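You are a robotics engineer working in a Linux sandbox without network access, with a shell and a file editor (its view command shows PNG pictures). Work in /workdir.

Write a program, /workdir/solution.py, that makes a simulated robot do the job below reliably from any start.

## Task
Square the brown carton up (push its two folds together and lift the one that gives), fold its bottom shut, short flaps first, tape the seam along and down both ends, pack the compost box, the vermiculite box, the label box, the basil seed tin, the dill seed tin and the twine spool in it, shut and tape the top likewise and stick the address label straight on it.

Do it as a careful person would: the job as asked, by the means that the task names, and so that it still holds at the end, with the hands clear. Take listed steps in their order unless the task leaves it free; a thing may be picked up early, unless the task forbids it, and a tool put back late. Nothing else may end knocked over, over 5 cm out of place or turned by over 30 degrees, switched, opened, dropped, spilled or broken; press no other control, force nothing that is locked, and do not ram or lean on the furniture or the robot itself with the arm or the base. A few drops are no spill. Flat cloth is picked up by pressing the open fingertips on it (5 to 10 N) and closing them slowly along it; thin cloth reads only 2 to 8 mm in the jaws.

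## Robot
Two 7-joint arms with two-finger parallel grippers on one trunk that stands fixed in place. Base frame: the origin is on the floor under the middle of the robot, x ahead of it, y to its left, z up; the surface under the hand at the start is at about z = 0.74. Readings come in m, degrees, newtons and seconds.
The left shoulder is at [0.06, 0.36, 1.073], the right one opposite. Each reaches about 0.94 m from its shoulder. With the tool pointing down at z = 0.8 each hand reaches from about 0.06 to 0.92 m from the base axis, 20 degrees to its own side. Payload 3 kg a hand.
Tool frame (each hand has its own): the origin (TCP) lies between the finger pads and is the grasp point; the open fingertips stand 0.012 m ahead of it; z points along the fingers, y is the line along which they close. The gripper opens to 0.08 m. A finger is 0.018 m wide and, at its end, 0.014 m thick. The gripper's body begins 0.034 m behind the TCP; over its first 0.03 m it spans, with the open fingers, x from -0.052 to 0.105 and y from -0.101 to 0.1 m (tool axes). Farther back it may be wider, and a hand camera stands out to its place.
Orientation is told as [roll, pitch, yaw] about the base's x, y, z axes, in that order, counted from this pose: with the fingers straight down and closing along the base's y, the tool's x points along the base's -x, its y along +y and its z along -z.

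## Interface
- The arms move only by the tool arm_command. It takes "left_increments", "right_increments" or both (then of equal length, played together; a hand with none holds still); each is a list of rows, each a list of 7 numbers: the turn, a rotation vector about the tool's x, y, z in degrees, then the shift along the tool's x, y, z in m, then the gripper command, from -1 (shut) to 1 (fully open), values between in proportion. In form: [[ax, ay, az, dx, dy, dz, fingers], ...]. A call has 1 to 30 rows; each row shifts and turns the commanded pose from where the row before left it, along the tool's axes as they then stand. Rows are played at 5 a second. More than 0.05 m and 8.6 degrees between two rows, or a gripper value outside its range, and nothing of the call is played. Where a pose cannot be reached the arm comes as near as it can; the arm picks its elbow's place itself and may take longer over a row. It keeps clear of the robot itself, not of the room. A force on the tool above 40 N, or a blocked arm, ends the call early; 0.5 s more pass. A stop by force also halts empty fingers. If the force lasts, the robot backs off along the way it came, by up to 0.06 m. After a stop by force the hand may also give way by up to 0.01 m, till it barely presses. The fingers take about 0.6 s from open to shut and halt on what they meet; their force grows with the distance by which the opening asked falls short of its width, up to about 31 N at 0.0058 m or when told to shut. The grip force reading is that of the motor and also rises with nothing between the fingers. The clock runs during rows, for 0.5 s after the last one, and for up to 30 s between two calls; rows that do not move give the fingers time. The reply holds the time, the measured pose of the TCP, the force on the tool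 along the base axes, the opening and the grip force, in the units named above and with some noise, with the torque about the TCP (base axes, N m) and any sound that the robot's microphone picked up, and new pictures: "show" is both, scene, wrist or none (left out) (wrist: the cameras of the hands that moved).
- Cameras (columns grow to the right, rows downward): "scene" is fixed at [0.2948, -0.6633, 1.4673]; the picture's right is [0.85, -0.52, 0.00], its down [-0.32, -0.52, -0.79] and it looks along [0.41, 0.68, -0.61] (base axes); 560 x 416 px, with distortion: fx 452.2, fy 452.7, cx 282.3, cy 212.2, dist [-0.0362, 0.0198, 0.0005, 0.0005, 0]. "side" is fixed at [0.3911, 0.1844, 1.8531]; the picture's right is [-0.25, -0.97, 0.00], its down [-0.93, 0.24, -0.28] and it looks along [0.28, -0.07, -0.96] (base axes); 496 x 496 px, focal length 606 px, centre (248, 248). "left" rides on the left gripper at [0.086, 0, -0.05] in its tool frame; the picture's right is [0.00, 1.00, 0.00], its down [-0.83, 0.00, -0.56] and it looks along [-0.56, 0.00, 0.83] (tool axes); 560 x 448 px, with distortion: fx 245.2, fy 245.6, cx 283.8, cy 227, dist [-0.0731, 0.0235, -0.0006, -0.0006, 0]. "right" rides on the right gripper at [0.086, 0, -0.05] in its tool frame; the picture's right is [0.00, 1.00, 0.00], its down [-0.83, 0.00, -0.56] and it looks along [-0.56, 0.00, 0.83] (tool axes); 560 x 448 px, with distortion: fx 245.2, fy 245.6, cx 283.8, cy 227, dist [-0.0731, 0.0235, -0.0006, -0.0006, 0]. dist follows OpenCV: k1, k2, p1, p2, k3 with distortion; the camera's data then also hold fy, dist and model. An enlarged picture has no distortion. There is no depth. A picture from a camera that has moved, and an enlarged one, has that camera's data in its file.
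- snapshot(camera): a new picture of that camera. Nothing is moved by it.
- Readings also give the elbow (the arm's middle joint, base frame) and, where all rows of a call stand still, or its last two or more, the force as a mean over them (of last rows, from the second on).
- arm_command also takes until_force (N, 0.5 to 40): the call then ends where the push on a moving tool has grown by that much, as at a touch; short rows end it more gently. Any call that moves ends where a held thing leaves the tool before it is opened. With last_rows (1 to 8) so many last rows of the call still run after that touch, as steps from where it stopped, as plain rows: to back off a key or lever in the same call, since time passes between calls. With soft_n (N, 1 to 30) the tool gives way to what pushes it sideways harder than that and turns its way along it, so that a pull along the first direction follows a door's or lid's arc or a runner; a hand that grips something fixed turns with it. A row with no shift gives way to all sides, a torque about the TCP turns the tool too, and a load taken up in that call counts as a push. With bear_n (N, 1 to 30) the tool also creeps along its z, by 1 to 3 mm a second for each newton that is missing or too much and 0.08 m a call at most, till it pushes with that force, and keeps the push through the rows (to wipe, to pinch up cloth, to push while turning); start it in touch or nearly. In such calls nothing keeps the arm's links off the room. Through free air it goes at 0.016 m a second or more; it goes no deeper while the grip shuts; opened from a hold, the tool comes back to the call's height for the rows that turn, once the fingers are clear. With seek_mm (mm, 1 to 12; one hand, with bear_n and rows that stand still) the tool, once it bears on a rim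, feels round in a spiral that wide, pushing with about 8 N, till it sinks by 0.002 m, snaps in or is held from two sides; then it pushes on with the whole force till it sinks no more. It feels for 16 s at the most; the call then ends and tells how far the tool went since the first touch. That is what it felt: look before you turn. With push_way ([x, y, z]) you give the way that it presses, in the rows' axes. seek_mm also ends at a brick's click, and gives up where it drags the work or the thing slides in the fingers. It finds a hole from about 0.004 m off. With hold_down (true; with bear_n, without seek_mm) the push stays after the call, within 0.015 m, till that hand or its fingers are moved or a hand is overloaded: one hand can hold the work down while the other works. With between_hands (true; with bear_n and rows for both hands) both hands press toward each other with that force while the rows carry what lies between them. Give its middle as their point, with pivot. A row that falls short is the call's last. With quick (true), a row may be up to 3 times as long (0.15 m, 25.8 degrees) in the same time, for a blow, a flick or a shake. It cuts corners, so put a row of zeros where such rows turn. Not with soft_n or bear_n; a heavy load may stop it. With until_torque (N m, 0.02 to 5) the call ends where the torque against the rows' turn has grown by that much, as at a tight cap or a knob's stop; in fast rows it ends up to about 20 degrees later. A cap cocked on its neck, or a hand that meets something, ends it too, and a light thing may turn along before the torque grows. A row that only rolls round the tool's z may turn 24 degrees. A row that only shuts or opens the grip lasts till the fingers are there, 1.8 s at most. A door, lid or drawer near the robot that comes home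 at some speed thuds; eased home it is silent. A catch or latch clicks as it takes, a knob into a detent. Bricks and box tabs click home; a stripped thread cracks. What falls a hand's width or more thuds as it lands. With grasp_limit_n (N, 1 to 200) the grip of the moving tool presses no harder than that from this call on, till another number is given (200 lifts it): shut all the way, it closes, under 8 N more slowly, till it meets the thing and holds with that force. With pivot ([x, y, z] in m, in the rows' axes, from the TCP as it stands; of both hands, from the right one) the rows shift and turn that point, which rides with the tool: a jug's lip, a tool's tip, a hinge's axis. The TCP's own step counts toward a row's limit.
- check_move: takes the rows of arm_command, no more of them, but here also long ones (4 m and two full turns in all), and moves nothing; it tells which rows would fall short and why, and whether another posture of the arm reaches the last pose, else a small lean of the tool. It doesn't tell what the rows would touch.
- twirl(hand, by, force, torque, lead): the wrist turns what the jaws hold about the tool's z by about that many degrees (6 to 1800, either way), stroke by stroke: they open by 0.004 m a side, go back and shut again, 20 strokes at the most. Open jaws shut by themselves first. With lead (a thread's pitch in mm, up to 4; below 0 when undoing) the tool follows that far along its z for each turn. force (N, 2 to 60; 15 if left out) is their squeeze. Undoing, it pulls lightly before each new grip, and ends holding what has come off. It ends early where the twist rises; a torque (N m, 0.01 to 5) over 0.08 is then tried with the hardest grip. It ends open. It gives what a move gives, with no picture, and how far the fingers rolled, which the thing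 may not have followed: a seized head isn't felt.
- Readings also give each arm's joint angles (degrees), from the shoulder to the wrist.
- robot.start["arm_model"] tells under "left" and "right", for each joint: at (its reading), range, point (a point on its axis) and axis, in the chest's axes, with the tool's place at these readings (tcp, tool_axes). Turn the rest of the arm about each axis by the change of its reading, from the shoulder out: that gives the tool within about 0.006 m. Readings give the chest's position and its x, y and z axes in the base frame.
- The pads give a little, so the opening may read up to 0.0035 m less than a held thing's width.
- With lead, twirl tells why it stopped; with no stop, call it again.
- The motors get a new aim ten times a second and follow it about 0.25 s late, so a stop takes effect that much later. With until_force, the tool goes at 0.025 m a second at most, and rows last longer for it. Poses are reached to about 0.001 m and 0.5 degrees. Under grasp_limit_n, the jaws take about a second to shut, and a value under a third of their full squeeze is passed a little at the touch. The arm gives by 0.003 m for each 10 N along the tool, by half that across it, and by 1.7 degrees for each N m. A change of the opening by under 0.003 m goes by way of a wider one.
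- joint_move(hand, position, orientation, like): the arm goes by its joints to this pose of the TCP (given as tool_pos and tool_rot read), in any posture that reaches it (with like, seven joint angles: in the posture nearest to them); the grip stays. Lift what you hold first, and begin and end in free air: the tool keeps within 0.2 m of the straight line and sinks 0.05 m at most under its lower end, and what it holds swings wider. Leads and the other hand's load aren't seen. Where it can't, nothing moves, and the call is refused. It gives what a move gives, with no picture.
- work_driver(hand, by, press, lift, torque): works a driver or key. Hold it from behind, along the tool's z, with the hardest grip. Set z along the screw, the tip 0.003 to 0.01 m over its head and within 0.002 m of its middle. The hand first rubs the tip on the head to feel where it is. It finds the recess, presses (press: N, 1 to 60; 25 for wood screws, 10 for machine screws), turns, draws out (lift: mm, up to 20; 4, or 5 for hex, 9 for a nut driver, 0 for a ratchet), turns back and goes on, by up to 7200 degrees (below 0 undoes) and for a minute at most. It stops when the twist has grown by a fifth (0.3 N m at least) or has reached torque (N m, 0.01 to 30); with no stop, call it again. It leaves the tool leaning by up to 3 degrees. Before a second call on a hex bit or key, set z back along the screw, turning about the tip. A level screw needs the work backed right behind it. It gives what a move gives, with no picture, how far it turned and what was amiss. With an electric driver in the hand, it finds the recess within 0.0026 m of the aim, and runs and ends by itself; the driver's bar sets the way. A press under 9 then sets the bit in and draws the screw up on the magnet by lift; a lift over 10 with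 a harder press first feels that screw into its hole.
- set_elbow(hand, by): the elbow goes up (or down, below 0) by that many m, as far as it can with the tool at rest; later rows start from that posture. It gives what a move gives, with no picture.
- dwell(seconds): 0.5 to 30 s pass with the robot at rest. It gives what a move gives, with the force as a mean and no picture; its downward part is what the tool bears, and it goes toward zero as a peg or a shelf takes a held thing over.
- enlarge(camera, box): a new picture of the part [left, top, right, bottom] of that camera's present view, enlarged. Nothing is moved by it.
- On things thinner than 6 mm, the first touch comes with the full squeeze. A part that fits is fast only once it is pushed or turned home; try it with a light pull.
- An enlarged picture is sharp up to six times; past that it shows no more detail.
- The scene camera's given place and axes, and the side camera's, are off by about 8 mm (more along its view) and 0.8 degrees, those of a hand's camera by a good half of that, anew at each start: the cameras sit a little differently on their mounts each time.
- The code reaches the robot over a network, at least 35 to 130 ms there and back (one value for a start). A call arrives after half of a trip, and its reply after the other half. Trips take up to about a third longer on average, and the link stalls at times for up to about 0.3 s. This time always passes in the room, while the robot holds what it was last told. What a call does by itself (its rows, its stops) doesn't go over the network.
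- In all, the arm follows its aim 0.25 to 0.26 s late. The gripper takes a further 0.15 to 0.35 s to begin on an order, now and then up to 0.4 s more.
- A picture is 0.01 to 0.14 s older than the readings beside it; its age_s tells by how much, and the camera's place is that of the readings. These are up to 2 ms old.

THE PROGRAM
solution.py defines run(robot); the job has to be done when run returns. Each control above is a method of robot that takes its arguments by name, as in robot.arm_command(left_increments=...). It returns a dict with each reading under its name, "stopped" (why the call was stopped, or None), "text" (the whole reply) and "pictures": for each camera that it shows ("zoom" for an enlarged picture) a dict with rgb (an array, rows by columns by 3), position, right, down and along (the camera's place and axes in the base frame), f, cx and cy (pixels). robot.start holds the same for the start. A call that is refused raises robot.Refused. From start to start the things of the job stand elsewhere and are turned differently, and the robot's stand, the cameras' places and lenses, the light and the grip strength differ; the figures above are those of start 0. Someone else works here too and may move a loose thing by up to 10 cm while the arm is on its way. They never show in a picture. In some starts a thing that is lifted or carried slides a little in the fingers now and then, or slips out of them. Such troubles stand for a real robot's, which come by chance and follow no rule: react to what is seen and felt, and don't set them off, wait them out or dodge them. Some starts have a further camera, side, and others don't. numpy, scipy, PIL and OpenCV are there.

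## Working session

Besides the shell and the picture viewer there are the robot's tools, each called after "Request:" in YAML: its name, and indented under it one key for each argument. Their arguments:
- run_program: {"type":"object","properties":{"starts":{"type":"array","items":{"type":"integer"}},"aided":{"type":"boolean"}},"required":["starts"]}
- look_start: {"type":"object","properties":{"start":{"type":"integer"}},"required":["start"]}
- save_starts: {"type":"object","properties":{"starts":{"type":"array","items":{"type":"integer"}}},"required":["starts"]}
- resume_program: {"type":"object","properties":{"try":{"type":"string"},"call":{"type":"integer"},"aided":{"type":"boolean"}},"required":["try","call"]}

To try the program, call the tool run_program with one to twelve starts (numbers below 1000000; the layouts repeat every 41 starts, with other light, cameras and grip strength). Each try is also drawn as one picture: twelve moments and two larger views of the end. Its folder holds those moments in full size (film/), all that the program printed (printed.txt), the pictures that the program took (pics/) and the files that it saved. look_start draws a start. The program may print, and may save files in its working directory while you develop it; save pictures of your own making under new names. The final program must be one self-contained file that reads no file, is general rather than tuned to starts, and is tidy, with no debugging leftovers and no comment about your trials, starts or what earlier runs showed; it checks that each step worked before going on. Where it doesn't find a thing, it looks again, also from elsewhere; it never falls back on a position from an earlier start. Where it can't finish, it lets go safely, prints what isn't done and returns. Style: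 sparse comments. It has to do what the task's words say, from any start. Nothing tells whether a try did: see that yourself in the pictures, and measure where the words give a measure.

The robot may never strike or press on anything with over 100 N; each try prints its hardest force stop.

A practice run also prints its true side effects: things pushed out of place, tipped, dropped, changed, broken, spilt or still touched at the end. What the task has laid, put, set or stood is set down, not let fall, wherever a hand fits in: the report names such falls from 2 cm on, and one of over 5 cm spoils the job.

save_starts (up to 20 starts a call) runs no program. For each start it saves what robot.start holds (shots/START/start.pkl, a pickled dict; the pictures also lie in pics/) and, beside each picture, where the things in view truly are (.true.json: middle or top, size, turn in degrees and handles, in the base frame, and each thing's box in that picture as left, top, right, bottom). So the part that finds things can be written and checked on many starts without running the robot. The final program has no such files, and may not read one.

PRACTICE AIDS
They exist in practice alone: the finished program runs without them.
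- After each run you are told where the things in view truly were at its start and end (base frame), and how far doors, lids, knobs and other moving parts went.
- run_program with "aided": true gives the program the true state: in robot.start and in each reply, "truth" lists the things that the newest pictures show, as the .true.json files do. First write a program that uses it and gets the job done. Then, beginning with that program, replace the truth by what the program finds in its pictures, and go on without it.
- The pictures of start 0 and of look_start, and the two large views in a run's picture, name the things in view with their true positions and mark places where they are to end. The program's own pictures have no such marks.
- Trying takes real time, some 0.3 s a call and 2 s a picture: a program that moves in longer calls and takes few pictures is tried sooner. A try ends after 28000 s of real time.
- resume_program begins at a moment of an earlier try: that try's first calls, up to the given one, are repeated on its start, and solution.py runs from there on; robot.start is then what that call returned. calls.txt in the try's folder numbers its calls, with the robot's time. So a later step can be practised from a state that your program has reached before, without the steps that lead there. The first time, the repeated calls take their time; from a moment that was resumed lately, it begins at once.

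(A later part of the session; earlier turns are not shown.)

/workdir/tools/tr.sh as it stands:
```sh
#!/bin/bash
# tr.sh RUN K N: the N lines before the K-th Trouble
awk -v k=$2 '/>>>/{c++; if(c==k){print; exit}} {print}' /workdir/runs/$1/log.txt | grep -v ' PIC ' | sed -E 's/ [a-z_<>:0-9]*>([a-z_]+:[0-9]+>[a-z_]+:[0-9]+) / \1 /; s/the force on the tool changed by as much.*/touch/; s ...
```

View /workdir/runs/054_start152/film.png

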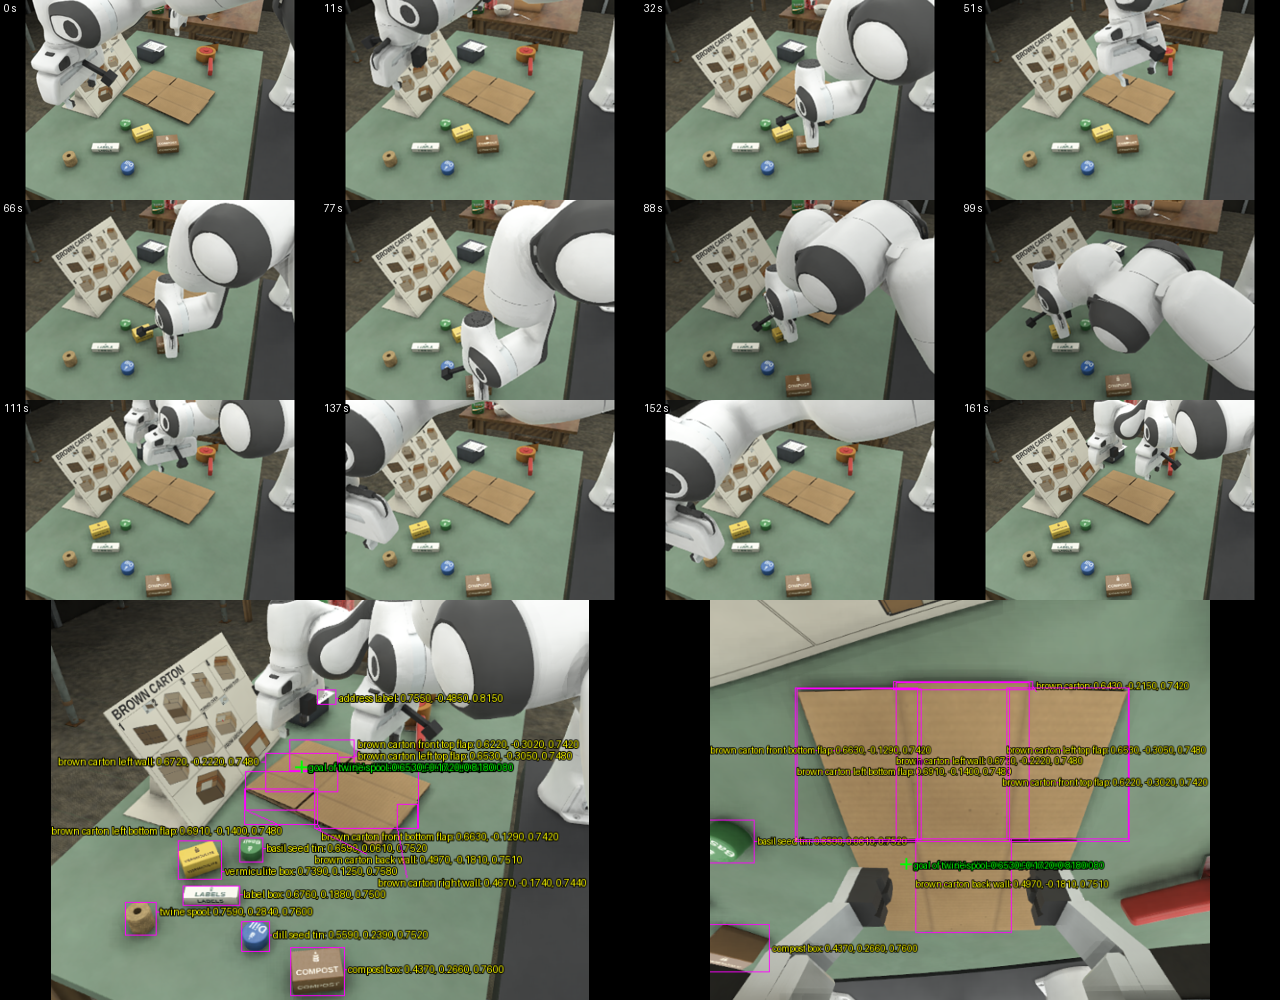

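```bash
cd /workdir; tools/tr.sh 054_start152 2 9 260; echo; tools/tr.sh 054_start161 1 30 230; grep -n "heard\|held thing" runs/054_start161/log.txt | cut -c1-120 | head -40
```

```text
60 99.8 set_down:1385>release:350 |l [0.738,0.125,0.772] F[-0.3,-0.1,-0.8] g0.067 q[2,56,22,81,-25,47,-100]
61 101.2 put_down:1415>set_down:1387 |l [0.738,0.125,0.841] F[0.0,-0.3,0.6] g0.067 q[0,49,25,84,-23,52,-101]
    follow vermiculite box True [0.7377, 0.1244, 47.66] [1.0, 0.94] err(mm,deg) [-1.3, -0.6] -0.3 tilt 0 age 0 
63 104.9 approach:1322>travel:434 |l [0.531,-0.091,0.92] F[0.4,0.4,0.4] g0.060 q[28,29,18,103,-11,50,6] |r [0.687,-0.225,0.872] F[0.4,0.5,-0.8] g0.060 q[1,31,12,106,-10,43,-148] 
      ! ['left hand out of reach, approached as far as the arm can: row 15 (row 15: the arm would meet the other arm; short by 0.009 m and 2.0 degrees)']
   REFUSED steer:394>joint_move:440 joint_move it found no way there; nothing moved
64 107.1 travel:434>steer:397 |l [0.53,-0.092,0.919] F[0.2,0.0,0.3] g0.060 q[28,29,18,103,-11,50,6] 
      ! ['left hand out of reach, approached as far as the arm can: row 7 (row 7: the arm would meet the other arm; short by 0.01 m and 3.0 degrees)']
  >>> Trouble: the left arm did not get into its posture.

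    follow carton False [0.463, -0.0403, -53.6033, -0.4908, 53.0, 53.0, -72.2938, -71.7721] [0.3, 0.16] err(mm,deg) [34.1, -47.2] 0.4 tilt 90 age 0 btf=-73 ftf=-72 lbf=90 ltf=28 lw=89 rtf=1 rw=89
    find carton True [0.4281, 0.0061, -54.1831, -0.2722, 31.9268, 47.5415, -72.3336, -71.4524] [0.99, 0.62] err(mm,deg) [-0.8, -0.8] -0.2 tilt 90 age 0 btf=-73 ftf=-72 lbf=90 ltf=28 lw=89 rtf=1 rw=89
338 683.2 untwist:462>joint_move:440 |r [0.463,-0.238,1.106] F[-0.3,0.2,-0.4] g0.080 q[21,-25,-7,140,8,63,-79]
339 685.2 measure:1286>tumble:1607 |r [0.523,-0.126,0.917] F[0.3,0.4,0.8] g0.020 q[26,19,-12,121,48,71,-141]
340 687.4 steer:394>joint_move:440 |l [0.399,0.146,1.015] F[-0.5,-0.1,0.8] g0.080 q[-7,-33,38,156,41,46,-72]
341 689.2 steer:394>joint_move:440 |l [0.334,0.138,0.923] F[-0.2,0.2,0.3] g0.080 q[-19,-53,72,168,87,50,-73]
342 691.2 tumble:1607>grip:343 |l [0.334,0.138,0.923] F[0.4,-0.5,-0.4] g0.019 q[-19,-53,72,168,87,50,-73]
343 692.4 measure:1286>tumble:1609 |l [0.349,0.117,0.822] F[-0.5,0.5,-0.4] g0.019 q[-44,-48,103,159,111,43,-89] |r [0.509,-0.106,0.816] F[0.0,0.5,0.3] g0.020 q[26,30,-8,120,55,62,-149]
344 694.0 measure:1286>tumble:1612 |l [0.359,0.105,0.823] F[-1.4,3.4,-0.1] g0.020 q[-46,-48,104,156,109,43,-87] |r [0.5,-0.094,0.817] F[1.9,-3.2,-0.5] g0.020 q[26,29,-7,122,55,61,-148]
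345 695.2 measure:1286>tumble:1612 |l [0.359,0.105,0.823] F[-4.1,6.3,0.8] g0.020 q[-46,-48,104,156,109,43,-87] |r [0.5,-0.094,0.817] F[3.3,-6.3,-0.7] g0.020 q[26,29,-7,122,55,61,-148]
346 699.2 measure:1286>tumble:1620 |l [0.392,0.064,0.837] F[-5.3,6.4,-2.8] g0.020 q[-50,-50,104,148,102,43,-81] |r [0.531,-0.137,0.832] F[5.0,-7.9,-0.9] g0.020 q[24,29,-11,119,52,66,-148]
347 701.4 measure:1286>tumble:1621 |l [0.385,0.072,0.823] F[-1.0,-0.3,-0.2] g0.019 q[-51,-50,106,150,106,44,-85] |r [0.536,-0.145,0.817] F[-0.6,-0.9,0.3] g0.020 q[23,32,-11,117,52,66,-150]
348 703.0 measure:1286>tumble:1622 |l [0.374,0.088,0.943] F[0.2,-0.1,0.1] g0.019 q[-28,-49,76,157,82,49,-70] |r [0.548,-0.161,0.937] F[-0.1,-0.5,0.0] g0.020 q[22,19,-14,117,45,75,-141]
349 705.8 measure:1269>travel:434 |l [0.461,0.162,1.106] F[0.1,-0.2,0.4] g0.080 q[-40,-38,53,134,41,74,-96] |r [0.46,-0.232,1.106] F[0.2,0.4,-0.1] g0.080 q[22,-26,-7,141,8,62,-78]
    follow carton True [0.4601, -0.0354, -55.1656, -0.4386, 31.4616, 51.6614, -71.7835, -70.9858] [0.95, 0.73] err(mm,deg) [0.0, -1.3] -0.2 tilt 90 age 0 btf=-73 bw=91 ftf=-72 ltf=28 lw=89 rtf=1 rw=89
352 708.9 untwist:462>joint_move:440 |l [0.46,0.162,1.106] F[0.0,0.3,0.1] g0.080 q[29,-22,-5,137,8,60,-70]
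353 711.5 shut_top:1739>travel:434 |l [0.507,-0.002,0.93] F[-0.7,0.6,0.3] g0.080 q[35,20,-2,113,28,61,-130]
354 713.7 seal:1758>shut_top:1740 |l [0.508,-0.002,0.863] F[1.7,-1.5,8.5] g0.080 q[36,27,-3,113,30,55,-133]
355 716.0 shut_top:1741>fold:1734 |r [0.36,-0.206,0.976] F[0.2,0.8,-0.5] g0.010 q[14,-31,15,163,10,47,-15]
356 720.7 shut_top:1741>fold:1735 |r [0.444,-0.145,0.928] F[0.4,-0.3,-0.3] g0.010 q[11,-7,19,152,6,28,-10] 
      ! ['stopped in row 21 (right hand): the force on the tool passed its limit at 40 N 
357 724.5 shut_top:1741>fold:1735 |r [0.477,-0.129,0.877] F[-3.1,-8.7,32.8] g0.010 q[22,8,10,155,16,-6,-19]
358 726.7 seal:1758>shut_top:1742 |l [0.576,0.047,0.955] F[0.5,-1.0,0.3] g0.080 q[30,24,-5,102,25,70,-133]
359 728.1 shut_top:1743>fold:1734 |l [0.59,0.097,0.978] F[-0.6,0.2,-0.5] g0.010 q[36,14,-11,116,4,51,-122]
360 734.8 shut_top:1743>fold:1735 |l [0.487,0.031,0.888] F[4.6,23.8,25.9] g0.008 q[31,22,-3,118,38,61,-142]
361 735.7 shut_top:1743>fold:1735 |l [0.488,0.03,0.888] F[1.8,-0.7,0.9] g0.010 q[31,21,-2,119,39,60,-142] 
      ! ['stopped in row 2 (left hand): the force on the tool passed its limit at 43 N 
362 736.7 shut_top:1743>fold:1735 |l [0.489,0.025,0.885] F[0.4,2.7,2.5] g0.010 q[30,21,-1,120,41,58,-143] 
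      ! ['stopped in row 3 (left hand): the force on the tool passed its limit at 45 N 
  >>> Trouble: stopped in row 3 (left hand): the force on the tool passed its limit at 45 N 
204:      ! ['heard: rip']
206:      ! ['heard: rip']
208:      ! ['heard: rip']
212:      ! ['heard: rip, rip']
223:      ! ['heard: rip']
225:      ! ['heard: rip, rip']
227:      ! ['heard: rip, rip']
229:      ! ['heard: rip']
231:      ! ['heard: rip, rip']
235:      ! ['heard: rip', "stopped in row 8 (right hand): the force on the tool changed by as much as was asked; the co
237:      ! ['heard: rip, rip']
240:      ! ['heard: snap']
565:      ! ['heard: rip', "stopped in row 11 (right hand): the force on the tool changed by as much as was asked; the c
568:      ! ['heard: rip']
572:      ! ['heard: rip']
574:      ! ['heard: rip, rip']
585:      ! ['heard: rip']
587:      ! ['heard: rip, rip']
589:      ! ['heard: rip, rip']
591:      ! ['heard: rip']
593:      ! ['heard: rip, rip']
597:      ! ['heard: rip', "stopped in row 6 (right hand): the force on the tool changed by as much as was asked; the co
601:      ! ['heard: rip, rip']
604:      ! ['heard: snap']
```

```bash
cd /workdir; cat tmp/mall.txt | cut -c1-150
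```

```text
37 done; times 897 1029
bring_flat:1496>approach:1322 arms close w7/fore 1 (0.004, '29') 29
bring_flat:1497>drag:1427 arms close w7/fore 1 (0.013, '29') 29
bring_flat:1497>drag:1430 arms close w7/fore 1 (0.02, '29') 29
bring_flat:1497>drag:1432 arms close w7/fore 1 (0.019, '29') 29
bring_flat:1496>approach:1322 arms close w7/w6 1 (0.005, '29') 29
bring_flat:1497>drag:1432 arms close w7/w6 1 (0.03, '29') 29
measure:1283>rest:1187 left REFUSED 2 (-0.076, '25') 5,25
raise_wall:1570>rest:1187 left REFUSED 3 (-0.082, '25') 5,25,27
take:1333>approach:1322 left hand near carton 1 (0.003, '13') 13
square_up:1580>feel_folds:1534 left hand near leaflet 1 (-0.003, '7') 7
square_up:1580>raise_wall:1569 left hand near vermiculite box 1 (0.001, '25') 25
raise_wall:1570>rest:1185 left margin j4 3 (4.111, '6') 6,11,26
square_up:1580>raise_wall:1569 left margin j4 2 (4.377, '6') 6,26
stand_up:1629>tumble:1607 left margin j4 10 (1.285, '11') 6,7,11,14,20,21
stand_up:1629>tumble:1609 left margin j4 5 (1.808, '11') 6,11,14,26,37
raise_wall:1570>rest:1185 left wrist spin 5 (-108.142, '20') 7,20,21,34,39
square_up:1580>raise_wall:1568 left wrist spin 6 (-140.734, '20') 7,11,20,21,34,39
square_up:1580>raise_wall:1569 left wrist spin 6 (-140.015, '20') 7,11,20,21,34,39
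stand_up:1629>tumble:1609 left wrist spin 16 (-148.907, '0') 0,5,7,8,16,17
stand_up:1629>tumble:1612 left wrist spin 16 (-148.223, '0') 0,5,7,8,16,17
stand_up:1629>tumble:1620 left wrist spin 11 (-135.168, '27') 0,5,8,16,17,22
take:1333>approach:1322 right hand near carton 1 (0.001, '4') 4
bring_flat:1497>drag:1430 right hand near tape gun 3 (-0.003, '30') 27,30,32
seal:1772>rest:1185 right margin j4 1 (3.431, '40') 40
stick_label:1942>peel_label:1922 right margin j6 3 (1.644, '34') 2,15,34
stick_label:1942>peel_label:1923 right margin j6 3 (2.781, '34') 2,15,34
put_down:1415>set_down:1387 right wrist spin 1 (-112.173, '2') 2
seal:1762>take:1337 right wrist spin 2 (-103.481, '24') 17,24
seal:1771>set_down:1387 right wrist spin 1 (-106.197, '2') 2
stand_up:1629>tumble:1607 right wrist spin 5 (-103.93, '15') 3,12,15,23,38
stick_label:1942>peel_label:1921 right wrist spin 9 (-133.987, '28') 18,20,21,27,28,30
stick_label:1942>peel_label:1922 right wrist spin 10 (-141.296, '28') 5,18,20,21,26,27
stick_label:1942>peel_label:1923 right wrist spin 10 (-140.519, '28') 5,18,20,21,26,27
stick_label:1942>peel_label:1924 right wrist spin 8 (-138.238, '28') 18,20,21,27,28,32
stick_label:1942>peel_label:1926 right wrist spin 9 (-137.41, '28') 17,18,20,21,27,28
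stick_label:1956 right wrist spin 2 (-108.965, '28') 17,28
```

```bash
cd /workdir; awk '/===== 5/{f=1} /===== 6/{c=1} f{print} c{k++; if(k>16) exit}' runs/054_start161/log.txt | grep -v ' PIC ' | sed -E 's/ [a-z_<>:0-9]*>([a-z_]+:[0-9]+>[a-z_]+:[0-9]+) / \1 /; s/the force on the tool changed by as much.*/touch/; s/\(the readings are.*//; s/ q\[[-0-9,]*\]//g' | cut -c1-170 | grep -v "take:133[67]\|release:350\|approach" | tail -n 75
```

```text
262 528.5 release:349>grip:343 |l [0.469,-0.084,0.812] F[0.8,0.8,0.1] g0.056
264 530.9 pack:1882>pack_one:1906 |l [0.468,-0.085,1.001] F[-0.5,0.2,0.1] g0.051
265 534.1 rest:1185>travel:434 |l [0.6,0.456,1.085] F[0.9,-0.5,-0.1] g0.051
266 535.6 unwind:456>joint_move:440 |l [0.602,0.456,1.12] F[0.4,0.0,-0.4] g0.051
    follow label box True [0.6725, 0.2025, -3.6215] [1.0, 1.0] err(mm,deg) [0.5, -0.5] 0.4 tilt 0 age 0 
271 546.8 take:1338>squeeze:346 |r [0.625,0.206,0.763] F[1.3,-0.3,-0.5] g0.027
272 548.2 pack_one:1894>take:1345 |r [0.625,0.205,0.832] F[-0.8,-0.5,-0.4] g0.027
273 551.8 pack_one:1899>travel:434 |r [0.454,0.028,1.002] F[0.9,0.5,-0.4] g0.027
274 553.9 pack:1882>pack_one:1900 |r [0.457,0.031,0.866] F[0.4,0.8,6.2] g0.027 
      ! ['stopped in row 6 (right hand): the force on the tool passed its limit at 42 N 
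275 554.7 pack:1882>pack_one:1900 |r [0.456,0.027,0.852] F[1.7,-0.2,9.3] g0.027
276 555.8 pack_one:1901>touch:365 |r [0.456,0.027,0.853] F[1.3,-0.7,7.1] g0.027 
      ! ["stopped in row 2 (right hand): touch
277 557.0 pack_one:1901>touch:365 |r [0.456,0.028,0.854] F[2.1,-0.4,6.0] g0.027 
      ! ["stopped in row 3 (right hand): touch
278 559.4 release:349>grip:343 |r [0.456,0.028,0.856] F[-1.2,-1.7,7.0] g0.034
280 561.6 pack:1882>pack_one:1906 |r [0.452,0.028,1.001] F[0.2,0.6,-0.9] g0.034
281 564.7 rest:1185>travel:434 |r [0.6,-0.454,1.088] F[-0.4,0.2,-0.1] g0.034
282 567.0 steer:394>joint_move:440 |r [0.6,-0.454,1.088] F[0.2,0.4,0.2] g0.034
283 569.4 steer:394>joint_move:440 |r [0.6,-0.454,1.088] F[-1.1,-0.7,0.8] g0.034
284 570.7 steer:394>joint_move:440 |r [0.601,-0.456,1.081] F[0.6,0.1,0.2] g0.034
285 574.1 unwind:456>joint_move:440 |r [0.601,-0.456,1.12] F[1.2,-0.4,-0.1] g0.034
    follow basil seed tin True [0.7353, 0.0544, 29.8079] [1.0, 1.0] err(mm,deg) [-0.7, -2.6] -7.2 tilt 0 age 0 
290 584.5 take:1338>squeeze:346 |l [0.737,0.055,0.765] F[0.1,0.2,0.9] g0.043
291 585.9 pack_one:1894>take:1345 |l [0.736,0.055,0.835] F[-0.4,0.0,-0.3] g0.043
292 591.5 pack_one:1899>travel:434 |l [0.421,-0.009,1.002] F[0.5,0.4,-0.1] g0.043
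293 593.3 pack:1882>pack_one:1900 |l [0.421,-0.01,0.849] F[2.0,-2.2,7.5] g0.043
294 594.8 pack_one:1901>touch:365 |l [0.421,-0.011,0.845] F[1.3,-1.5,6.6] g0.043 
      ! ["stopped in row 4 (left hand): touch
295 596.1 pack_one:1901>touch:365 |l [0.422,-0.011,0.845] F[1.1,-1.9,4.9] g0.043 
      ! ["stopped in row 4 (left hand): touch
296 598.5 release:349>grip:343 |l [0.423,-0.012,0.846] F[0.8,-0.4,5.3] g0.051
298 600.7 pack:1882>pack_one:1906 |l [0.419,-0.006,1.001] F[0.0,-0.2,-0.9] g0.051
299 605.3 rest:1185>travel:434 |l [0.598,0.46,1.077] F[-0.1,-0.9,-0.2] g0.051
    follow dill seed tin True [0.7933, -0.0808, 29.3511] [1.0, 1.0] err(mm,deg) [0.3, 0.2] 43.4 tilt 0 age 0 
304 615.7 take:1338>squeeze:346 |r [0.794,-0.082,0.765] F[1.1,-0.1,1.9] g0.043
305 617.1 pack_one:1894>take:1345 |r [0.793,-0.082,0.834] F[-0.1,0.2,-0.4] g0.043
306 622.9 pack_one:1899>travel:434 |r [0.449,-0.059,1.001] F[0.2,0.6,-0.2] g0.043
307 624.7 pack:1882>pack_one:1900 |r [0.45,-0.059,0.846] F[-0.4,-0.1,-0.6] g0.043
308 627.7 pack_one:1901>touch:365 |r [0.45,-0.058,0.817] F[-0.1,2.2,2.2] g0.043 
      ! ["stopped in row 12 (right hand): touch
309 629.3 pack_one:1901>touch:365 |r [0.449,-0.058,0.813] F[0.2,2.4,2.8] g0.043 
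      ! ["stopped in row 5 (right hand): touch
310 630.5 pack_one:1901>touch:365 |r [0.449,-0.058,0.812] F[0.3,1.9,3.7] g0.043 
      ! ["stopped in row 3 (right hand): touch
311 633.6 release:349>grip:343 |r [0.448,-0.057,0.813] F[-1.4,1.1,1.7] g0.052
313 637.2 pack:1882>pack_one:1906 |r [0.447,-0.06,1.002] F[0.1,-0.3,-1.0] g0.051
314 641.9 rest:1185>travel:434 |r [0.598,-0.457,1.079] F[0.3,0.4,-0.5] g0.051
    follow twine spool True [0.6692, 0.1269, -18.2787] [1.0, 1.0] err(mm,deg) [-0.8, -1.1] -20.3 tilt 0 age 0 
319 650.8 take:1338>squeeze:346 |l [0.669,0.126,0.784] F[0.6,1.1,0.4] g0.041
320 652.2 pack_one:1894>take:1345 |l [0.668,0.127,0.855] F[0.3,-0.8,-0.7] g0.041
321 654.8 pack_one:1899>travel:434 |l [0.505,-0.057,1.0] F[0.6,0.2,0.0] g0.041
322 656.7 pack:1882>pack_one:1900 |l [0.504,-0.057,0.845] F[0.2,0.6,0.1] g0.041
323 660.1 pack_one:1901>touch:365 |l [0.505,-0.057,0.811] F[0.0,0.4,1.4] g0.041 
      ! ["stopped in row 14 (left hand): touch
324 662.1 release:349>grip:343 |l [0.505,-0.057,0.81] F[-0.7,0.0,1.5] g0.048
326 664.4 pack:1882>pack_one:1906 |l [0.509,-0.057,1.0] F[0.7,-0.4,-1.1] g0.048
327 666.7 measure:1269>travel:434 |l [0.461,0.167,1.105] F[0.1,0.2,-0.6] g0.080 |r [0.454,-0.229,1.105] F[-0.3,-0.1,-0.5] g0.080
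    follow carton True [0.463, -0.0403, -53.6033, -0.4908, 31.7703, 2.1441, -72.2938, -71.7721] [0.92, 0.76] err(mm,deg) [0.1, -1.2] 0.4 tilt 90 age 0 btf=-73 bw=91 ftf=-
      cpu 2.7
===== 6 shut and tape its top call 329
330 669.0 fold_pair:1676>travel:434 |l [0.383,0.072,0.972] F[0.7,-0.4,0.0] g0.030 |r [0.542,-0.152,0.973] F[0.4,-0.3,-0.7] g0.030
331 670.2 shut_top:1721>fold_pair:1678 |l [0.383,0.072,0.909] F[0.8,-0.2,-0.8] g0.030 |r [0.543,-0.151,0.91] F[-0.3,-0.1,0.3] g0.030
332 674.9 shut_top:1721>fold_pair:1679 |l [0.428,0.009,0.848] F[1.0,0.6,0.2] g0.030 |r [0.501,-0.091,0.856] F[-3.3,-2.3,14.5] g0.030
333 676.4 fold_pair:1680>wait:373 |l [0.428,0.01,0.848] F[-1.1,-0.1,-0.2] g0.030 |r [0.501,-0.091,0.856] F[-3.0,-3.8,14.7] g0.030
334 678.8 shut_top:1721>fold_pair:1681 |l [0.388,0.065,0.972] F[1.0,0.1,-0.1] g0.030 |r [0.539,-0.147,0.971] F[-0.1,0.7,-0.1] g0.030
335 681.1 measure:1269>travel:434 |l [0.466,0.158,1.106] F[0.2,0.8,0.1] g0.080 |r [0.459,-0.238,1.106] F[0.2,-0.4,-0.5] g0.080
    follow carton False [0.463, -0.0403, -53.6033, -0.4908, 53.0, 53.0, -72.2938, -71.7721] [0.3, 0.16] err(mm,deg) [34.1, -47.2] 0.4 tilt 90 age 0 btf=-73 ftf=-72 lbf=90
    find carton True [0.4281, 0.0061, -54.1831, -0.2722, 31.9268, 47.5415, -72.3336, -71.4524] [0.99, 0.62] err(mm,deg) [-0.8, -0.8] -0.2 tilt 90 age 0 btf=-73 ftf=-72 lb
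338 683.2 untwist:462>joint_move:440 |r [0.463,-0.238,1.106] F[-0.3,0.2,-0.4] g0.080
339 685.2 measure:1286>tumble:1607 |r [0.523,-0.126,0.917] F[0.3,0.4,0.8] g0.020
340 687.4 steer:394>joint_move:440 |l [0.399,0.146,1.015] F[-0.5,-0.1,0.8] g0.080
341 689.2 steer:394>joint_move:440 |l [0.334,0.138,0.923] F[-0.2,0.2,0.3] g0.080
342 691.2 tumble:1607>grip:343 |l [0.334,0.138,0.923] F[0.4,-0.5,-0.4] g0.019
343 692.4 measure:1286>tumble:1609 |l [0.349,0.117,0.822] F[-0.5,0.5,-0.4] g0.019 |r [0.509,-0.106,0.816] F[0.0,0.5,0.3] g0.020
```

View /workdir/runs/054_start161/film.png

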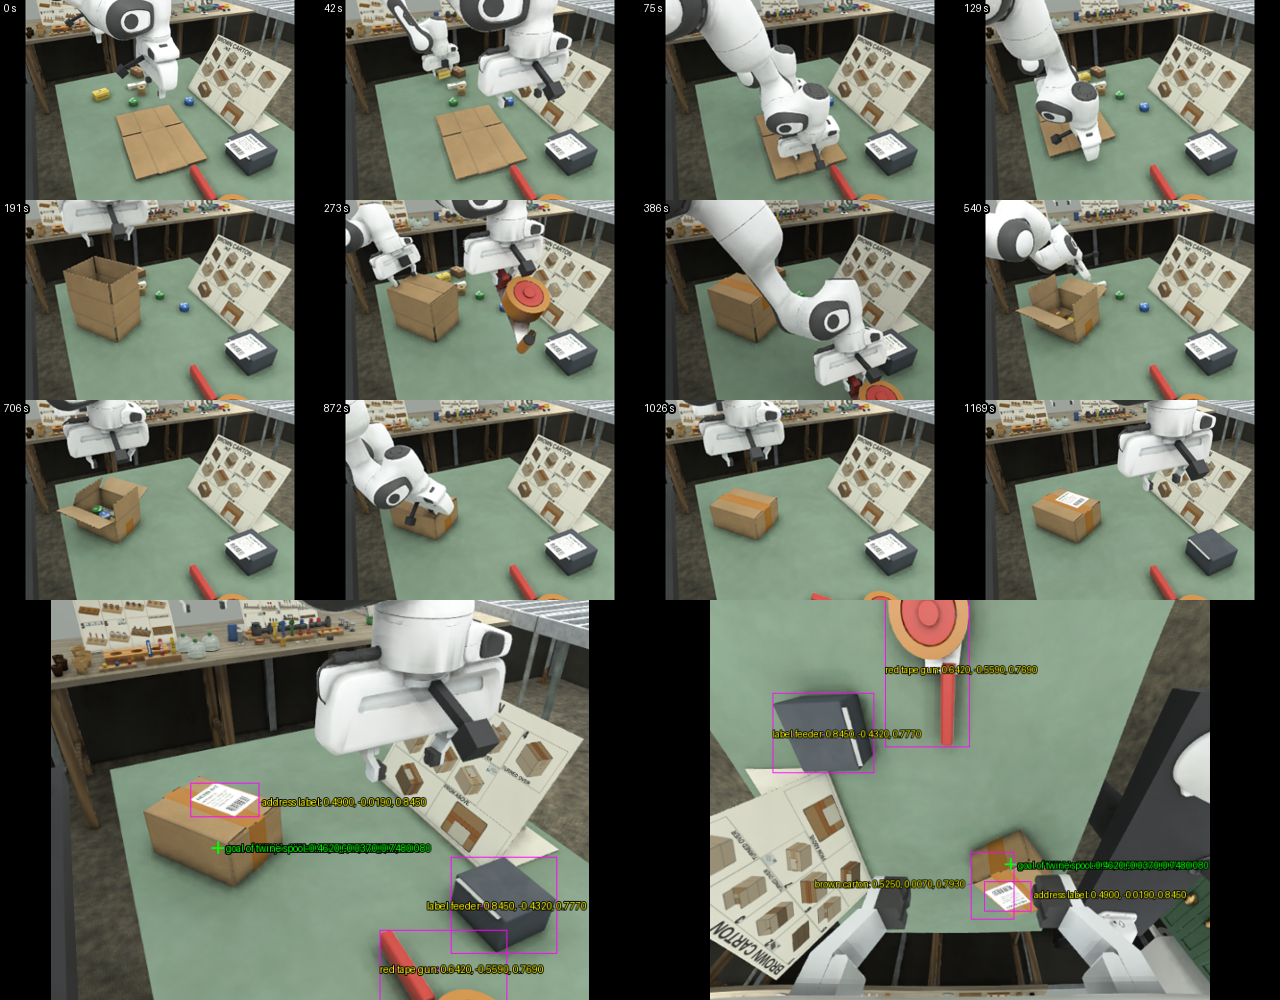

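```bash
cd /workdir; awk '/===== 5/{f=1} f{print; k++; if(k>42) exit}' runs/054_start161/log.txt | grep -v ' PIC ' | sed -E 's/ [a-z_<>:0-9]*>([a-z_]+:[0-9]+>[a-z_]+:[0-9]+) / \1 /; s/the force on the tool changed by as much.*/touch/; s/\(the readings are.*//; s/ q\[[-0-9,]*\]//g' | cut -c1-220 | grep -v "take:133[67]\|release:350\|approach"; cat tools/tp.sh
```

```text
===== 5 pack the goods call 224
225 445.2 splay:1655>travel:434 |l [0.538,0.022,0.985] F[0.0,-0.1,0.0] g0.030
226 447.4 steer:394>joint_move:440 |r [0.425,-0.156,1.056] F[0.9,0.7,-0.4] g0.080
227 448.9 steer:394>joint_move:440 |r [0.38,-0.087,0.985] F[0.2,-0.8,0.4] g0.080
228 450.6 travel:434>grip:343 |r [0.38,-0.087,0.985] F[-0.4,-0.3,0.5] g0.030
229 452.4 open_top:1875>splay:1657 |l [0.497,-0.006,0.915] F[0.4,0.3,0.6] g0.030 |r [0.421,-0.058,0.914] F[-0.1,0.9,-1.0] g0.030
230 459.0 open_top:1875>splay:1658 |l [0.561,0.039,0.824] F[2.7,0.2,3.9] g0.030 |r [0.358,-0.102,0.822] F[-1.9,0.8,4.4] g0.030
231 460.2 open_top:1875>splay:1658 |l [0.561,0.038,0.824] F[2.3,1.2,4.6] g0.030 |r [0.358,-0.102,0.822] F[0.2,-0.1,5.0] g0.030
232 463.7 open_top:1875>splay:1659 |l [0.538,0.022,0.962] F[0.6,0.5,0.6] g0.030 |r [0.381,-0.086,0.961] F[-0.4,0.2,0.2] g0.030
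233 466.5 measure:1269>travel:434 |l [0.459,0.166,1.107] F[0.7,0.5,-0.4] g0.080 |r [0.46,-0.228,1.106] F[0.2,-0.1,-0.4] g0.080
    follow carton True [0.4581, -0.0317, -54.8983, -0.4644, 4.0337, 3.3438, -72.2283, -71.5587] [0.96, 0.72] err(mm,deg) [-0.0, -1.7] 0.1 tilt 90 age 0 btf=-73 bw=91 ftf=-72 ltf=0 lw=89 rtf=-0 rw=89
236 469.2 untwist:462>joint_move:440 |r [0.46,-0.229,1.107] F[0.4,0.3,-0.3] g0.080
237 471.8 rest:1185>travel:434 |r [0.6,-0.454,1.08] F[-0.3,-0.8,-0.2] g0.080
238 473.8 unwind:456>joint_move:440 |r [0.602,-0.456,1.12] F[-0.6,0.1,1.3] g0.080
    follow compost box True [0.7234, 0.3233, 110.3785] [1.0, 1.0] err(mm,deg) [-0.6, -0.7] 0.4 tilt 0 age 0 
243 482.2 take:1338>squeeze:346 |l [0.733,0.297,0.783] F[-0.8,-0.2,-0.4] g0.051
244 483.6 pack_one:1894>take:1345 |l [0.733,0.297,0.853] F[0.3,0.2,-1.9] g0.051
245 489.6 pack_one:1899>travel:434 |l [0.414,-0.001,1.001] F[-0.4,-0.6,-1.0] g0.051
246 491.4 pack:1882>pack_one:1900 |l [0.415,-0.002,0.846] F[0.0,0.9,-1.7] g0.051
247 494.7 pack_one:1901>touch:365 |l [0.415,-0.002,0.813] F[0.3,-0.2,0.0] g0.051 
      ! ["stopped in row 13 (left hand): touch
248 495.8 pack_one:1901>touch:365 |l [0.415,-0.001,0.813] F[0.6,0.4,1.1] g0.051 
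      ! ["stopped in row 3 (left hand): touch
249 498.3 release:349>grip:343 |l [0.415,-0.001,0.813] F[0.3,0.3,0.3] g0.058
251 500.8 pack:1882>pack_one:1906 |l [0.413,-0.001,1.001] F[-0.1,0.2,-0.5] g0.058
    follow vermiculite box True [0.629, 0.2996, 9.6456] [1.0, 1.0] err(mm,deg) [0.0, 0.6] 0.6 tilt 0 age 0 
257 515.8 take:1338>squeeze:346 |l [0.655,0.305,0.781] F[-0.2,-0.5,0.5] g0.044
258 517.2 pack_one:1894>take:1345 |l [0.655,0.305,0.851] F[0.3,0.1,-0.2] g0.044
259 520.8 pack_one:1899>travel:434 |l [0.468,-0.086,1.001] F[0.2,0.3,-0.2] g0.044
260 522.6 pack:1882>pack_one:1900 |l [0.469,-0.085,0.845] F[-0.1,-0.4,0.4] g0.044
261 525.9 pack_one:1901>touch:365 |l [0.469,-0.085,0.811] F[0.0,-0.4,1.8] g0.044 
#!/bin/bash
# tp.sh RUN PATTERN : compact lines, forces in (u,w,z) for yaw -55
python3 - "$@" <<'P'
import re,sys,numpy as np
L=open(f'/workdir/runs/{sys.argv[1]}/log.txt').read().split('\n'); a=np.radians(-55); u=np.array([np.cos(a),np.sin(a),0]); w=np.cross([0,0,1],u); M=np.array([u,w,[0,0,1]]); O=np.array([.46,-.035,0])
lo,hi=(int(sys.argv[3]),int(sys.argv[4])) if len(sys.argv)>3 else (0,9999)
for i,l in enumerate(L):
    if re.search(sys.argv[2],l) and '|' in l and lo<=int(l.split()[0])<=hi:
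        o=[l.split()[0],'>'.join(x for x in l.split()[2].split('>')[-2:])]
        for h,p,F,g,q in re.findall(r'\|([lr]) (\[.*?\]) F(\[.*?\]) g([\d.]+) q(\[.*?\])',l):
            o+=[h,str((M@(np.array(eval(p))-O)*1000).round().astype(int).tolist()).replace(' ',''),'F'+str((M@eval(F)).round().astype(int).tolist()).replace(' ',''),g[2:]]+([q] if '-q' in sys.argv[-1] else [])
        if L[i+1].strip().startswith('!'): o.append(re.sub(r"[\[\]'!]|heard:|stopped in|\(right hand\)|\(left hand\)|the force on the tool",'',L[i+1]).strip()[:42])
        print(*o)
P
```

```bash
cd /workdir; tools/tr.sh 054_start142 1 34 250 | sed -E 's/ [a-z_]+:[0-9]+>/ /'; echo ....; awk '/>>>/{c++} c>=1' runs/054_start142/log.txt | grep -v ' PIC ' | sed -E 's/ [a-z_<>:0-9]*>([a-z_]+:[0-9]+>[a-z_]+:[0-9]+) / \1 /' | head -24 | cut -c1-220
```

```text
245 487.7 joint_move:440 |r [0.62,-0.258,1.135] F[0.3,-0.1,-4.5] g0.022 q[-91,56,100,136,-63,17,10]
   REFUSED joint_move:440 joint_move it found no way there; nothing moved
   REFUSED joint_move:440 joint_move it found no way there; nothing moved
   REFUSED joint_move:440 joint_move it found no way there; nothing moved
   REFUSED joint_move:440 joint_move it found no way there; nothing moved
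246 491.0 steer:397 |r [0.602,-0.243,1.098] F[0.3,0.0,-4.8] g0.022 q[-87,49,86,142,-65,-10,28]
    hub [-0.3, 4.5, -1.8] {'yaw': 124.0, 'tilt': 90}
248 493.5 roll:1787 |r [0.62,-0.27,0.973] F[-1.0,0.4,-4.5] g0.022 q[-82,80,71,137,-70,-3,22]
249 496.5 touch:365 |r [0.609,-0.255,0.974] F[0.5,0.8,-4.4] g0.022 q[-79,72,69,138,-70,-10,26] 
      ! ["stopped in row 12 (right hand): touch
250 498.3 roll:1787 |r [0.605,-0.253,0.975] F[4.4,-5.3,-3.9] g0.022 q[-79,70,68,139,-71,-12,26] 
      ! ['heard: rip']
251 501.1 roll:1787 |r [0.605,-0.252,1.018] F[1.4,-4.2,-2.9] g0.022 q[-82,71,75,140,-69,-7,27] 
      ! ['heard: rip']
252 507.8 roll:1787 |r [0.563,-0.192,1.096] F[0.0,0.2,-5.3] g0.022 q[-89,24,92,150,-50,-28,24]
253 509.2 roll:1787 |r [0.557,-0.184,1.097] F[0.4,-1.0,2.1] g0.022 q[-91,22,96,152,-45,-29,20] 
      ! ['heard: rip']
254 510.8 press:354 |r [0.556,-0.183,1.097] F[1.4,-1.8,1.5] g0.022 q[-91,23,96,152,-45,-29,20]
255 514.8 press:354 |r [0.522,-0.133,1.097] F[-0.9,-0.1,1.2] g0.022 q[-99,16,114,157,-33,-33,20] 
      ! ['heard: rip, rip']
256 516.2 hold_aside:1844 |l [0.408,0.038,0.947] F[0.3,-0.9,-0.2] g0.080 q[27,-6,18,154,25,12,-33]
257 517.3 hold_aside:1845 |l [0.379,0.078,1.007] F[0.4,-0.2,0.4] g0.080 q[28,-24,16,160,26,25,-34]
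258 519.4 joint_move:440 |l [0.426,0.119,1.007] F[0.5,-0.1,0.0] g0.080 q[-17,-27,46,151,58,47,-87]
259 521.3 joint_move:440 |l [0.505,0.138,1.004] F[0.0,0.4,0.3] g0.080 q[-50,-2,66,132,42,60,-120]
260 523.4 joint_move:440 |l [0.541,0.056,0.998] F[1.2,-0.3,-0.7] g0.080 q[-40,43,75,110,-9,67,-100]
261 525.0 joint_move:440 |l [0.551,0.032,0.997] F[-0.5,-0.1,0.6] g0.080 q[-37,71,88,100,-36,82,-88]
262 526.0 hold_aside:1848 |l [0.51,0.003,0.942] F[0.1,-0.9,-0.6] g0.080 q[-36,72,84,108,-39,73,-85]
263 527.0 hold_flaps:1704 |l [0.51,0.003,0.937] F[-0.8,-0.4,-0.6] g0.080 q[-36,72,83,108,-39,72,-85]
264 529.5 press:354 |l [0.51,0.004,0.934] F[-2.4,3.5,17.7] g0.080 q[-36,72,83,108,-39,72,-86]
265 531.5 press:354 |r [0.503,-0.103,1.104] F[0.1,-1.3,9.9] g0.022 q[-108,16,133,160,-11,-32,4] 
      ! ['right hand out of reach, approached as far as the arm can: row 7 (row 7: joint 6 at its end (1 is at the shoulder); short by 0.001 m and 0.0 degrees)', 'heard: rip']
266 532.3 press:354 |r [0.502,-0.103,1.103] F[1.0,-0.1,8.5] g0.023 q[-99,19,127,160,-3,-32,-5] 
      ! ['right hand out of reach, approached as far as the arm can: row 1 (row 1: joint 6 at its end (1 is at the shoulder); short by 0.006 m and 1.0 degrees)']
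  >>> Trouble: the roller did not follow the seam.
....
  >>> Trouble: the roller did not follow the seam.
267 533.1 attempt:2018>let_go:2002 |r [0.502,-0.103,1.103] F[1.0,-1.5,8.9] g0.023 q[-99,19,127,160,-3,-32,-5]
268 534.9 attempt:2018>let_go:2006 |r [0.5,-0.102,1.198] F[-0.6,0.1,-4.6] g0.022 q[-121,28,155,155,12,-15,-14] 
      ! ['heard: snap']
269 537.5 steer:394>joint_move:440 |r [0.649,-0.289,1.164] F[-0.6,0.4,-4.4] g0.022 q[-99,35,107,131,-17,21,-33]
270 539.6 steer:394>joint_move:440 |r [0.713,-0.34,1.104] F[-0.3,0.0,-4.7] g0.022 q[-54,21,61,102,-12,57,-68]
271 541.6 steer:394>joint_move:440 |r [0.74,-0.36,1.081] F[0.4,0.1,-4.4] g0.022 q[-16,25,20,85,-9,72,-85]
272 546.1 set_down:1377>travel:434 |r [0.66,-0.116,1.002] F[1.1,-0.9,-2.6] g0.022 q[-39,30,67,116,-60,41,-118] 
      ! ['stopped in row 15 (right hand): the force on the tool passed its limit at 40 N (the readings are from after the stop); the commanded pose is now the measured one']
273 548.5 bear_down:358>press:354 |l [0.511,0.004,0.934] F[-3.9,2.8,15.9] g0.080 q[-36,72,83,108,-39,72,-85]
274 550.3 set_down:1377>travel:434 |r [0.774,-0.066,0.88] F[0.3,-0.7,-4.5] g0.022 q[-13,56,47,86,-72,43,-119] 
      ! ['right hand out of reach, approached as far as the arm can: row 5 (row 5: the arm would meet the other arm; short by 0.027 m and 0.0 degrees)']
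   REFUSED steer:394>joint_move:440 joint_move it found no way there; nothing moved
   REFUSED steer:394>joint_move:440 joint_move it found no way there; nothing moved
   REFUSED steer:394>joint_move:440 joint_move it found no way there; nothing moved
   REFUSED steer:394>joint_move:440 joint_move it found no way there; nothing moved
   REFUSED steer:394>joint_move:440 joint_move it found no way there; nothing moved
   REFUSED steer:394>joint_move:440 joint_move it found no way there; nothing moved
   REFUSED steer:394>joint_move:440 joint_move it found no way there; nothing moved
   REFUSED steer:394>joint_move:440 joint_move it found no way there; nothing moved
   REFUSED steer:394>joint_move:440 joint_move it found no way there; nothing moved
   REFUSED steer:394>joint_move:440 joint_move it found no way there; nothing moved
275 553.4 travel:434>steer:397 |r [0.774,-0.066,0.881] F[0.8,0.6,-3.1] g0.022 q[-13,56,47,86,-72,43,-119] 
      ! ['right hand out of reach, approached as far as the arm can: row 7 (row 7: the arm would meet the other arm; short by 0.018 m and 0.0 degrees)']
```

View /workdir/runs/054_start142/film.png

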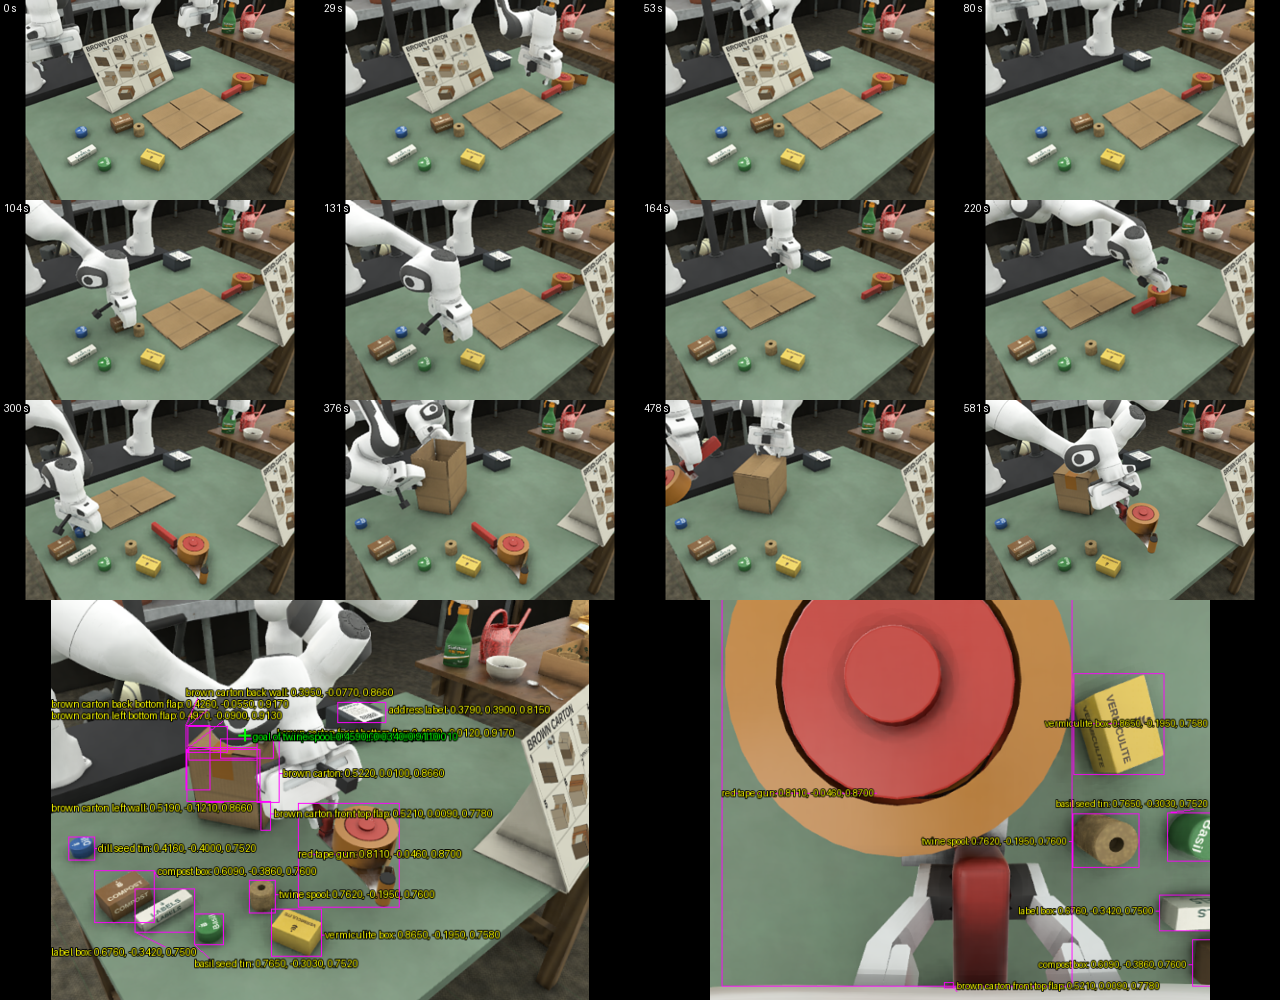

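```bash
cd /workdir; f(){ grep -v ' PIC ' runs/$1/log.txt | grep -n "" | awk -v k=$2 '/tape:[0-9]+>(rest|steer)|tape:17[0-9][0-9] |REFUSED/{ if($0~/tape:/){print} }' | sed -E 's/ [a-z_<>:0-9]*>([a-z_]+:[0-9]+>[a-z_]+:[0-9]+) / \1 /; s/ F\[[^]]*\] g[0-9.]+//; s/joint_move it found.*//' | grep -v "hold_aside\|release_fl" | cut -c1-150; }; f 054_start142 | head -20; echo; f 054_start137 | head -24; echo; f 053_start124 | head -12; grep -c REFUSED runs/05[1-4]*/log.txt
```

```text
245:240 478.1 rest:1185>travel:434 |r [0.608,-0.362,1.08] q[13,0,-13,118,1,63,-91]
246:241 479.4 unwind:456>joint_move:440 |r [0.609,-0.36,1.12] q[13,-2,-13,113,0,69,-90]
247:242 480.6 seal:1766>tape:1798 |r [0.74,-0.361,1.082] q[10,24,-12,85,5,72,-93]
248:243 483.3 steer:394>joint_move:440 |r [0.74,-0.36,1.08] q[-31,29,40,84,-19,74,-80]
249:244 485.6 steer:394>joint_move:440 |r [0.674,-0.304,1.11] q[-84,32,93,121,-22,37,-43]
250:245 487.7 steer:394>joint_move:440 |r [0.62,-0.258,1.135] q[-91,56,100,136,-63,17,10]
251:   REFUSED steer:394>joint_move:440 
252:   REFUSED steer:394>joint_move:440 
253:   REFUSED steer:394>joint_move:440 
254:   REFUSED steer:394>joint_move:440 
255:246 491.0 tape:1801>steer:397 |r [0.602,-0.243,1.098] q[-87,49,86,142,-65,-10,28]

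177:157 297.7 rest:1185>travel:434 |r [0.613,-0.358,1.084] q[7,0,-6,116,0,63,-90]
178:158 298.9 seal:1766>tape:1798 |r [0.741,-0.356,1.084] q[5,24,-6,84,2,73,-91]
179:159 301.8 steer:394>joint_move:440 |r [0.735,-0.355,1.082] q[-35,27,44,88,-18,70,-77]
180:160 303.9 steer:394>joint_move:440 |r [0.677,-0.304,1.11] q[-83,32,92,120,-23,38,-42]
181:161 306.1 steer:394>joint_move:440 |r [0.623,-0.258,1.135] q[-91,54,99,136,-62,16,10]
182:162 308.0 steer:394>joint_move:440 |r [0.604,-0.245,1.099] q[-83,42,81,134,-91,-16,57]
183:163 309.4 steer:394>joint_move:440 |r [0.604,-0.244,1.099] q[-83,46,82,129,-110,-13,76]
408:365 746.7 rest:1185>travel:434 |r [0.609,-0.358,1.08] q[6,0,-6,117,0,63,-90]
409:366 747.9 seal:1766>tape:1798 |r [0.738,-0.36,1.081] q[5,23,-6,85,3,72,-92]
410:367 750.6 steer:394>joint_move:440 |r [0.735,-0.354,1.083] q[-35,28,44,88,-18,71,-76]
411:368 752.6 steer:394>joint_move:440 |r [0.688,-0.304,1.107] q[-77,34,88,114,-24,44,-47]
412:369 754.7 steer:394>joint_move:440 |r [0.63,-0.243,1.137] q[-87,60,98,134,-61,17,6]
413:370 756.0 steer:394>joint_move:440 |r [0.615,-0.226,1.145] q[-85,66,96,135,-80,11,28]
414:371 757.9 steer:394>joint_move:440 |r [0.619,-0.232,1.099] q[-70,37,70,121,-110,-26,80]
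415:372 759.0 steer:394>joint_move:440 |r [0.619,-0.232,1.098] q[-72,42,74,119,-122,-22,89]

284:275 556.4 rest:1177>travel:426 |r [0.624,-0.35,1.07] q[-4,2,4,116,4,60,-61]
285:276 557.8 rest:1177>travel:426 |r [0.61,-0.36,1.081] q[-4,0,4,117,0,63,-90]
286:277 559.0 seal:1757>tape:1789 |r [0.739,-0.362,1.08] q[-3,23,4,85,-2,72,-90]
287:278 561.6 steer:386>joint_move:432 |r [0.723,-0.344,1.088] q[-46,25,54,96,-17,63,-71]
288:279 563.5 steer:386>joint_move:432 |r [0.672,-0.298,1.113] q[-84,36,94,122,-27,36,-37]
289:280 565.6 steer:386>joint_move:432 |r [0.621,-0.251,1.137] q[-90,59,98,136,-68,16,16]
290:281 567.5 steer:386>joint_move:432 |r [0.608,-0.241,1.099] q[-78,36,75,131,-94,-23,64]
291:282 568.8 steer:386>joint_move:432 |r [0.609,-0.241,1.099] q[-80,46,81,126,-117,-15,83]
522:489 1019.3 rest:1177>travel:426 |r [0.624,-0.35,1.067] q[-3,2,3,117,4,60,-61]
523:490 1020.7 rest:1177>travel:426 |r [0.61,-0.361,1.078] q[-3,0,3,117,0,63,-90]
524:491 1022.2 seal:1757>tape:1789 |r [0.74,-0.359,1.078] q[-3,24,4,85,-1,71,-90]
525:492 1024.7 steer:386>joint_move:432 |r [0.725,-0.343,1.088] q[-46,26,55,95,-17,64,-71]
runs/051_start13/log.txt:3
runs/051_start2/log.txt:6
runs/051_start25/log.txt:12
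runs/051_start36/log.txt:0
runs/053_start118/log.txt:0
runs/053_start124/log.txt:0
runs/053_start128/log.txt:0
runs/053_start141/log.txt:0
runs/054_start137/log.txt:1
runs/054_start142/log.txt:24
runs/054_start152/log.txt:4
runs/054_start161/log.txt:0
```

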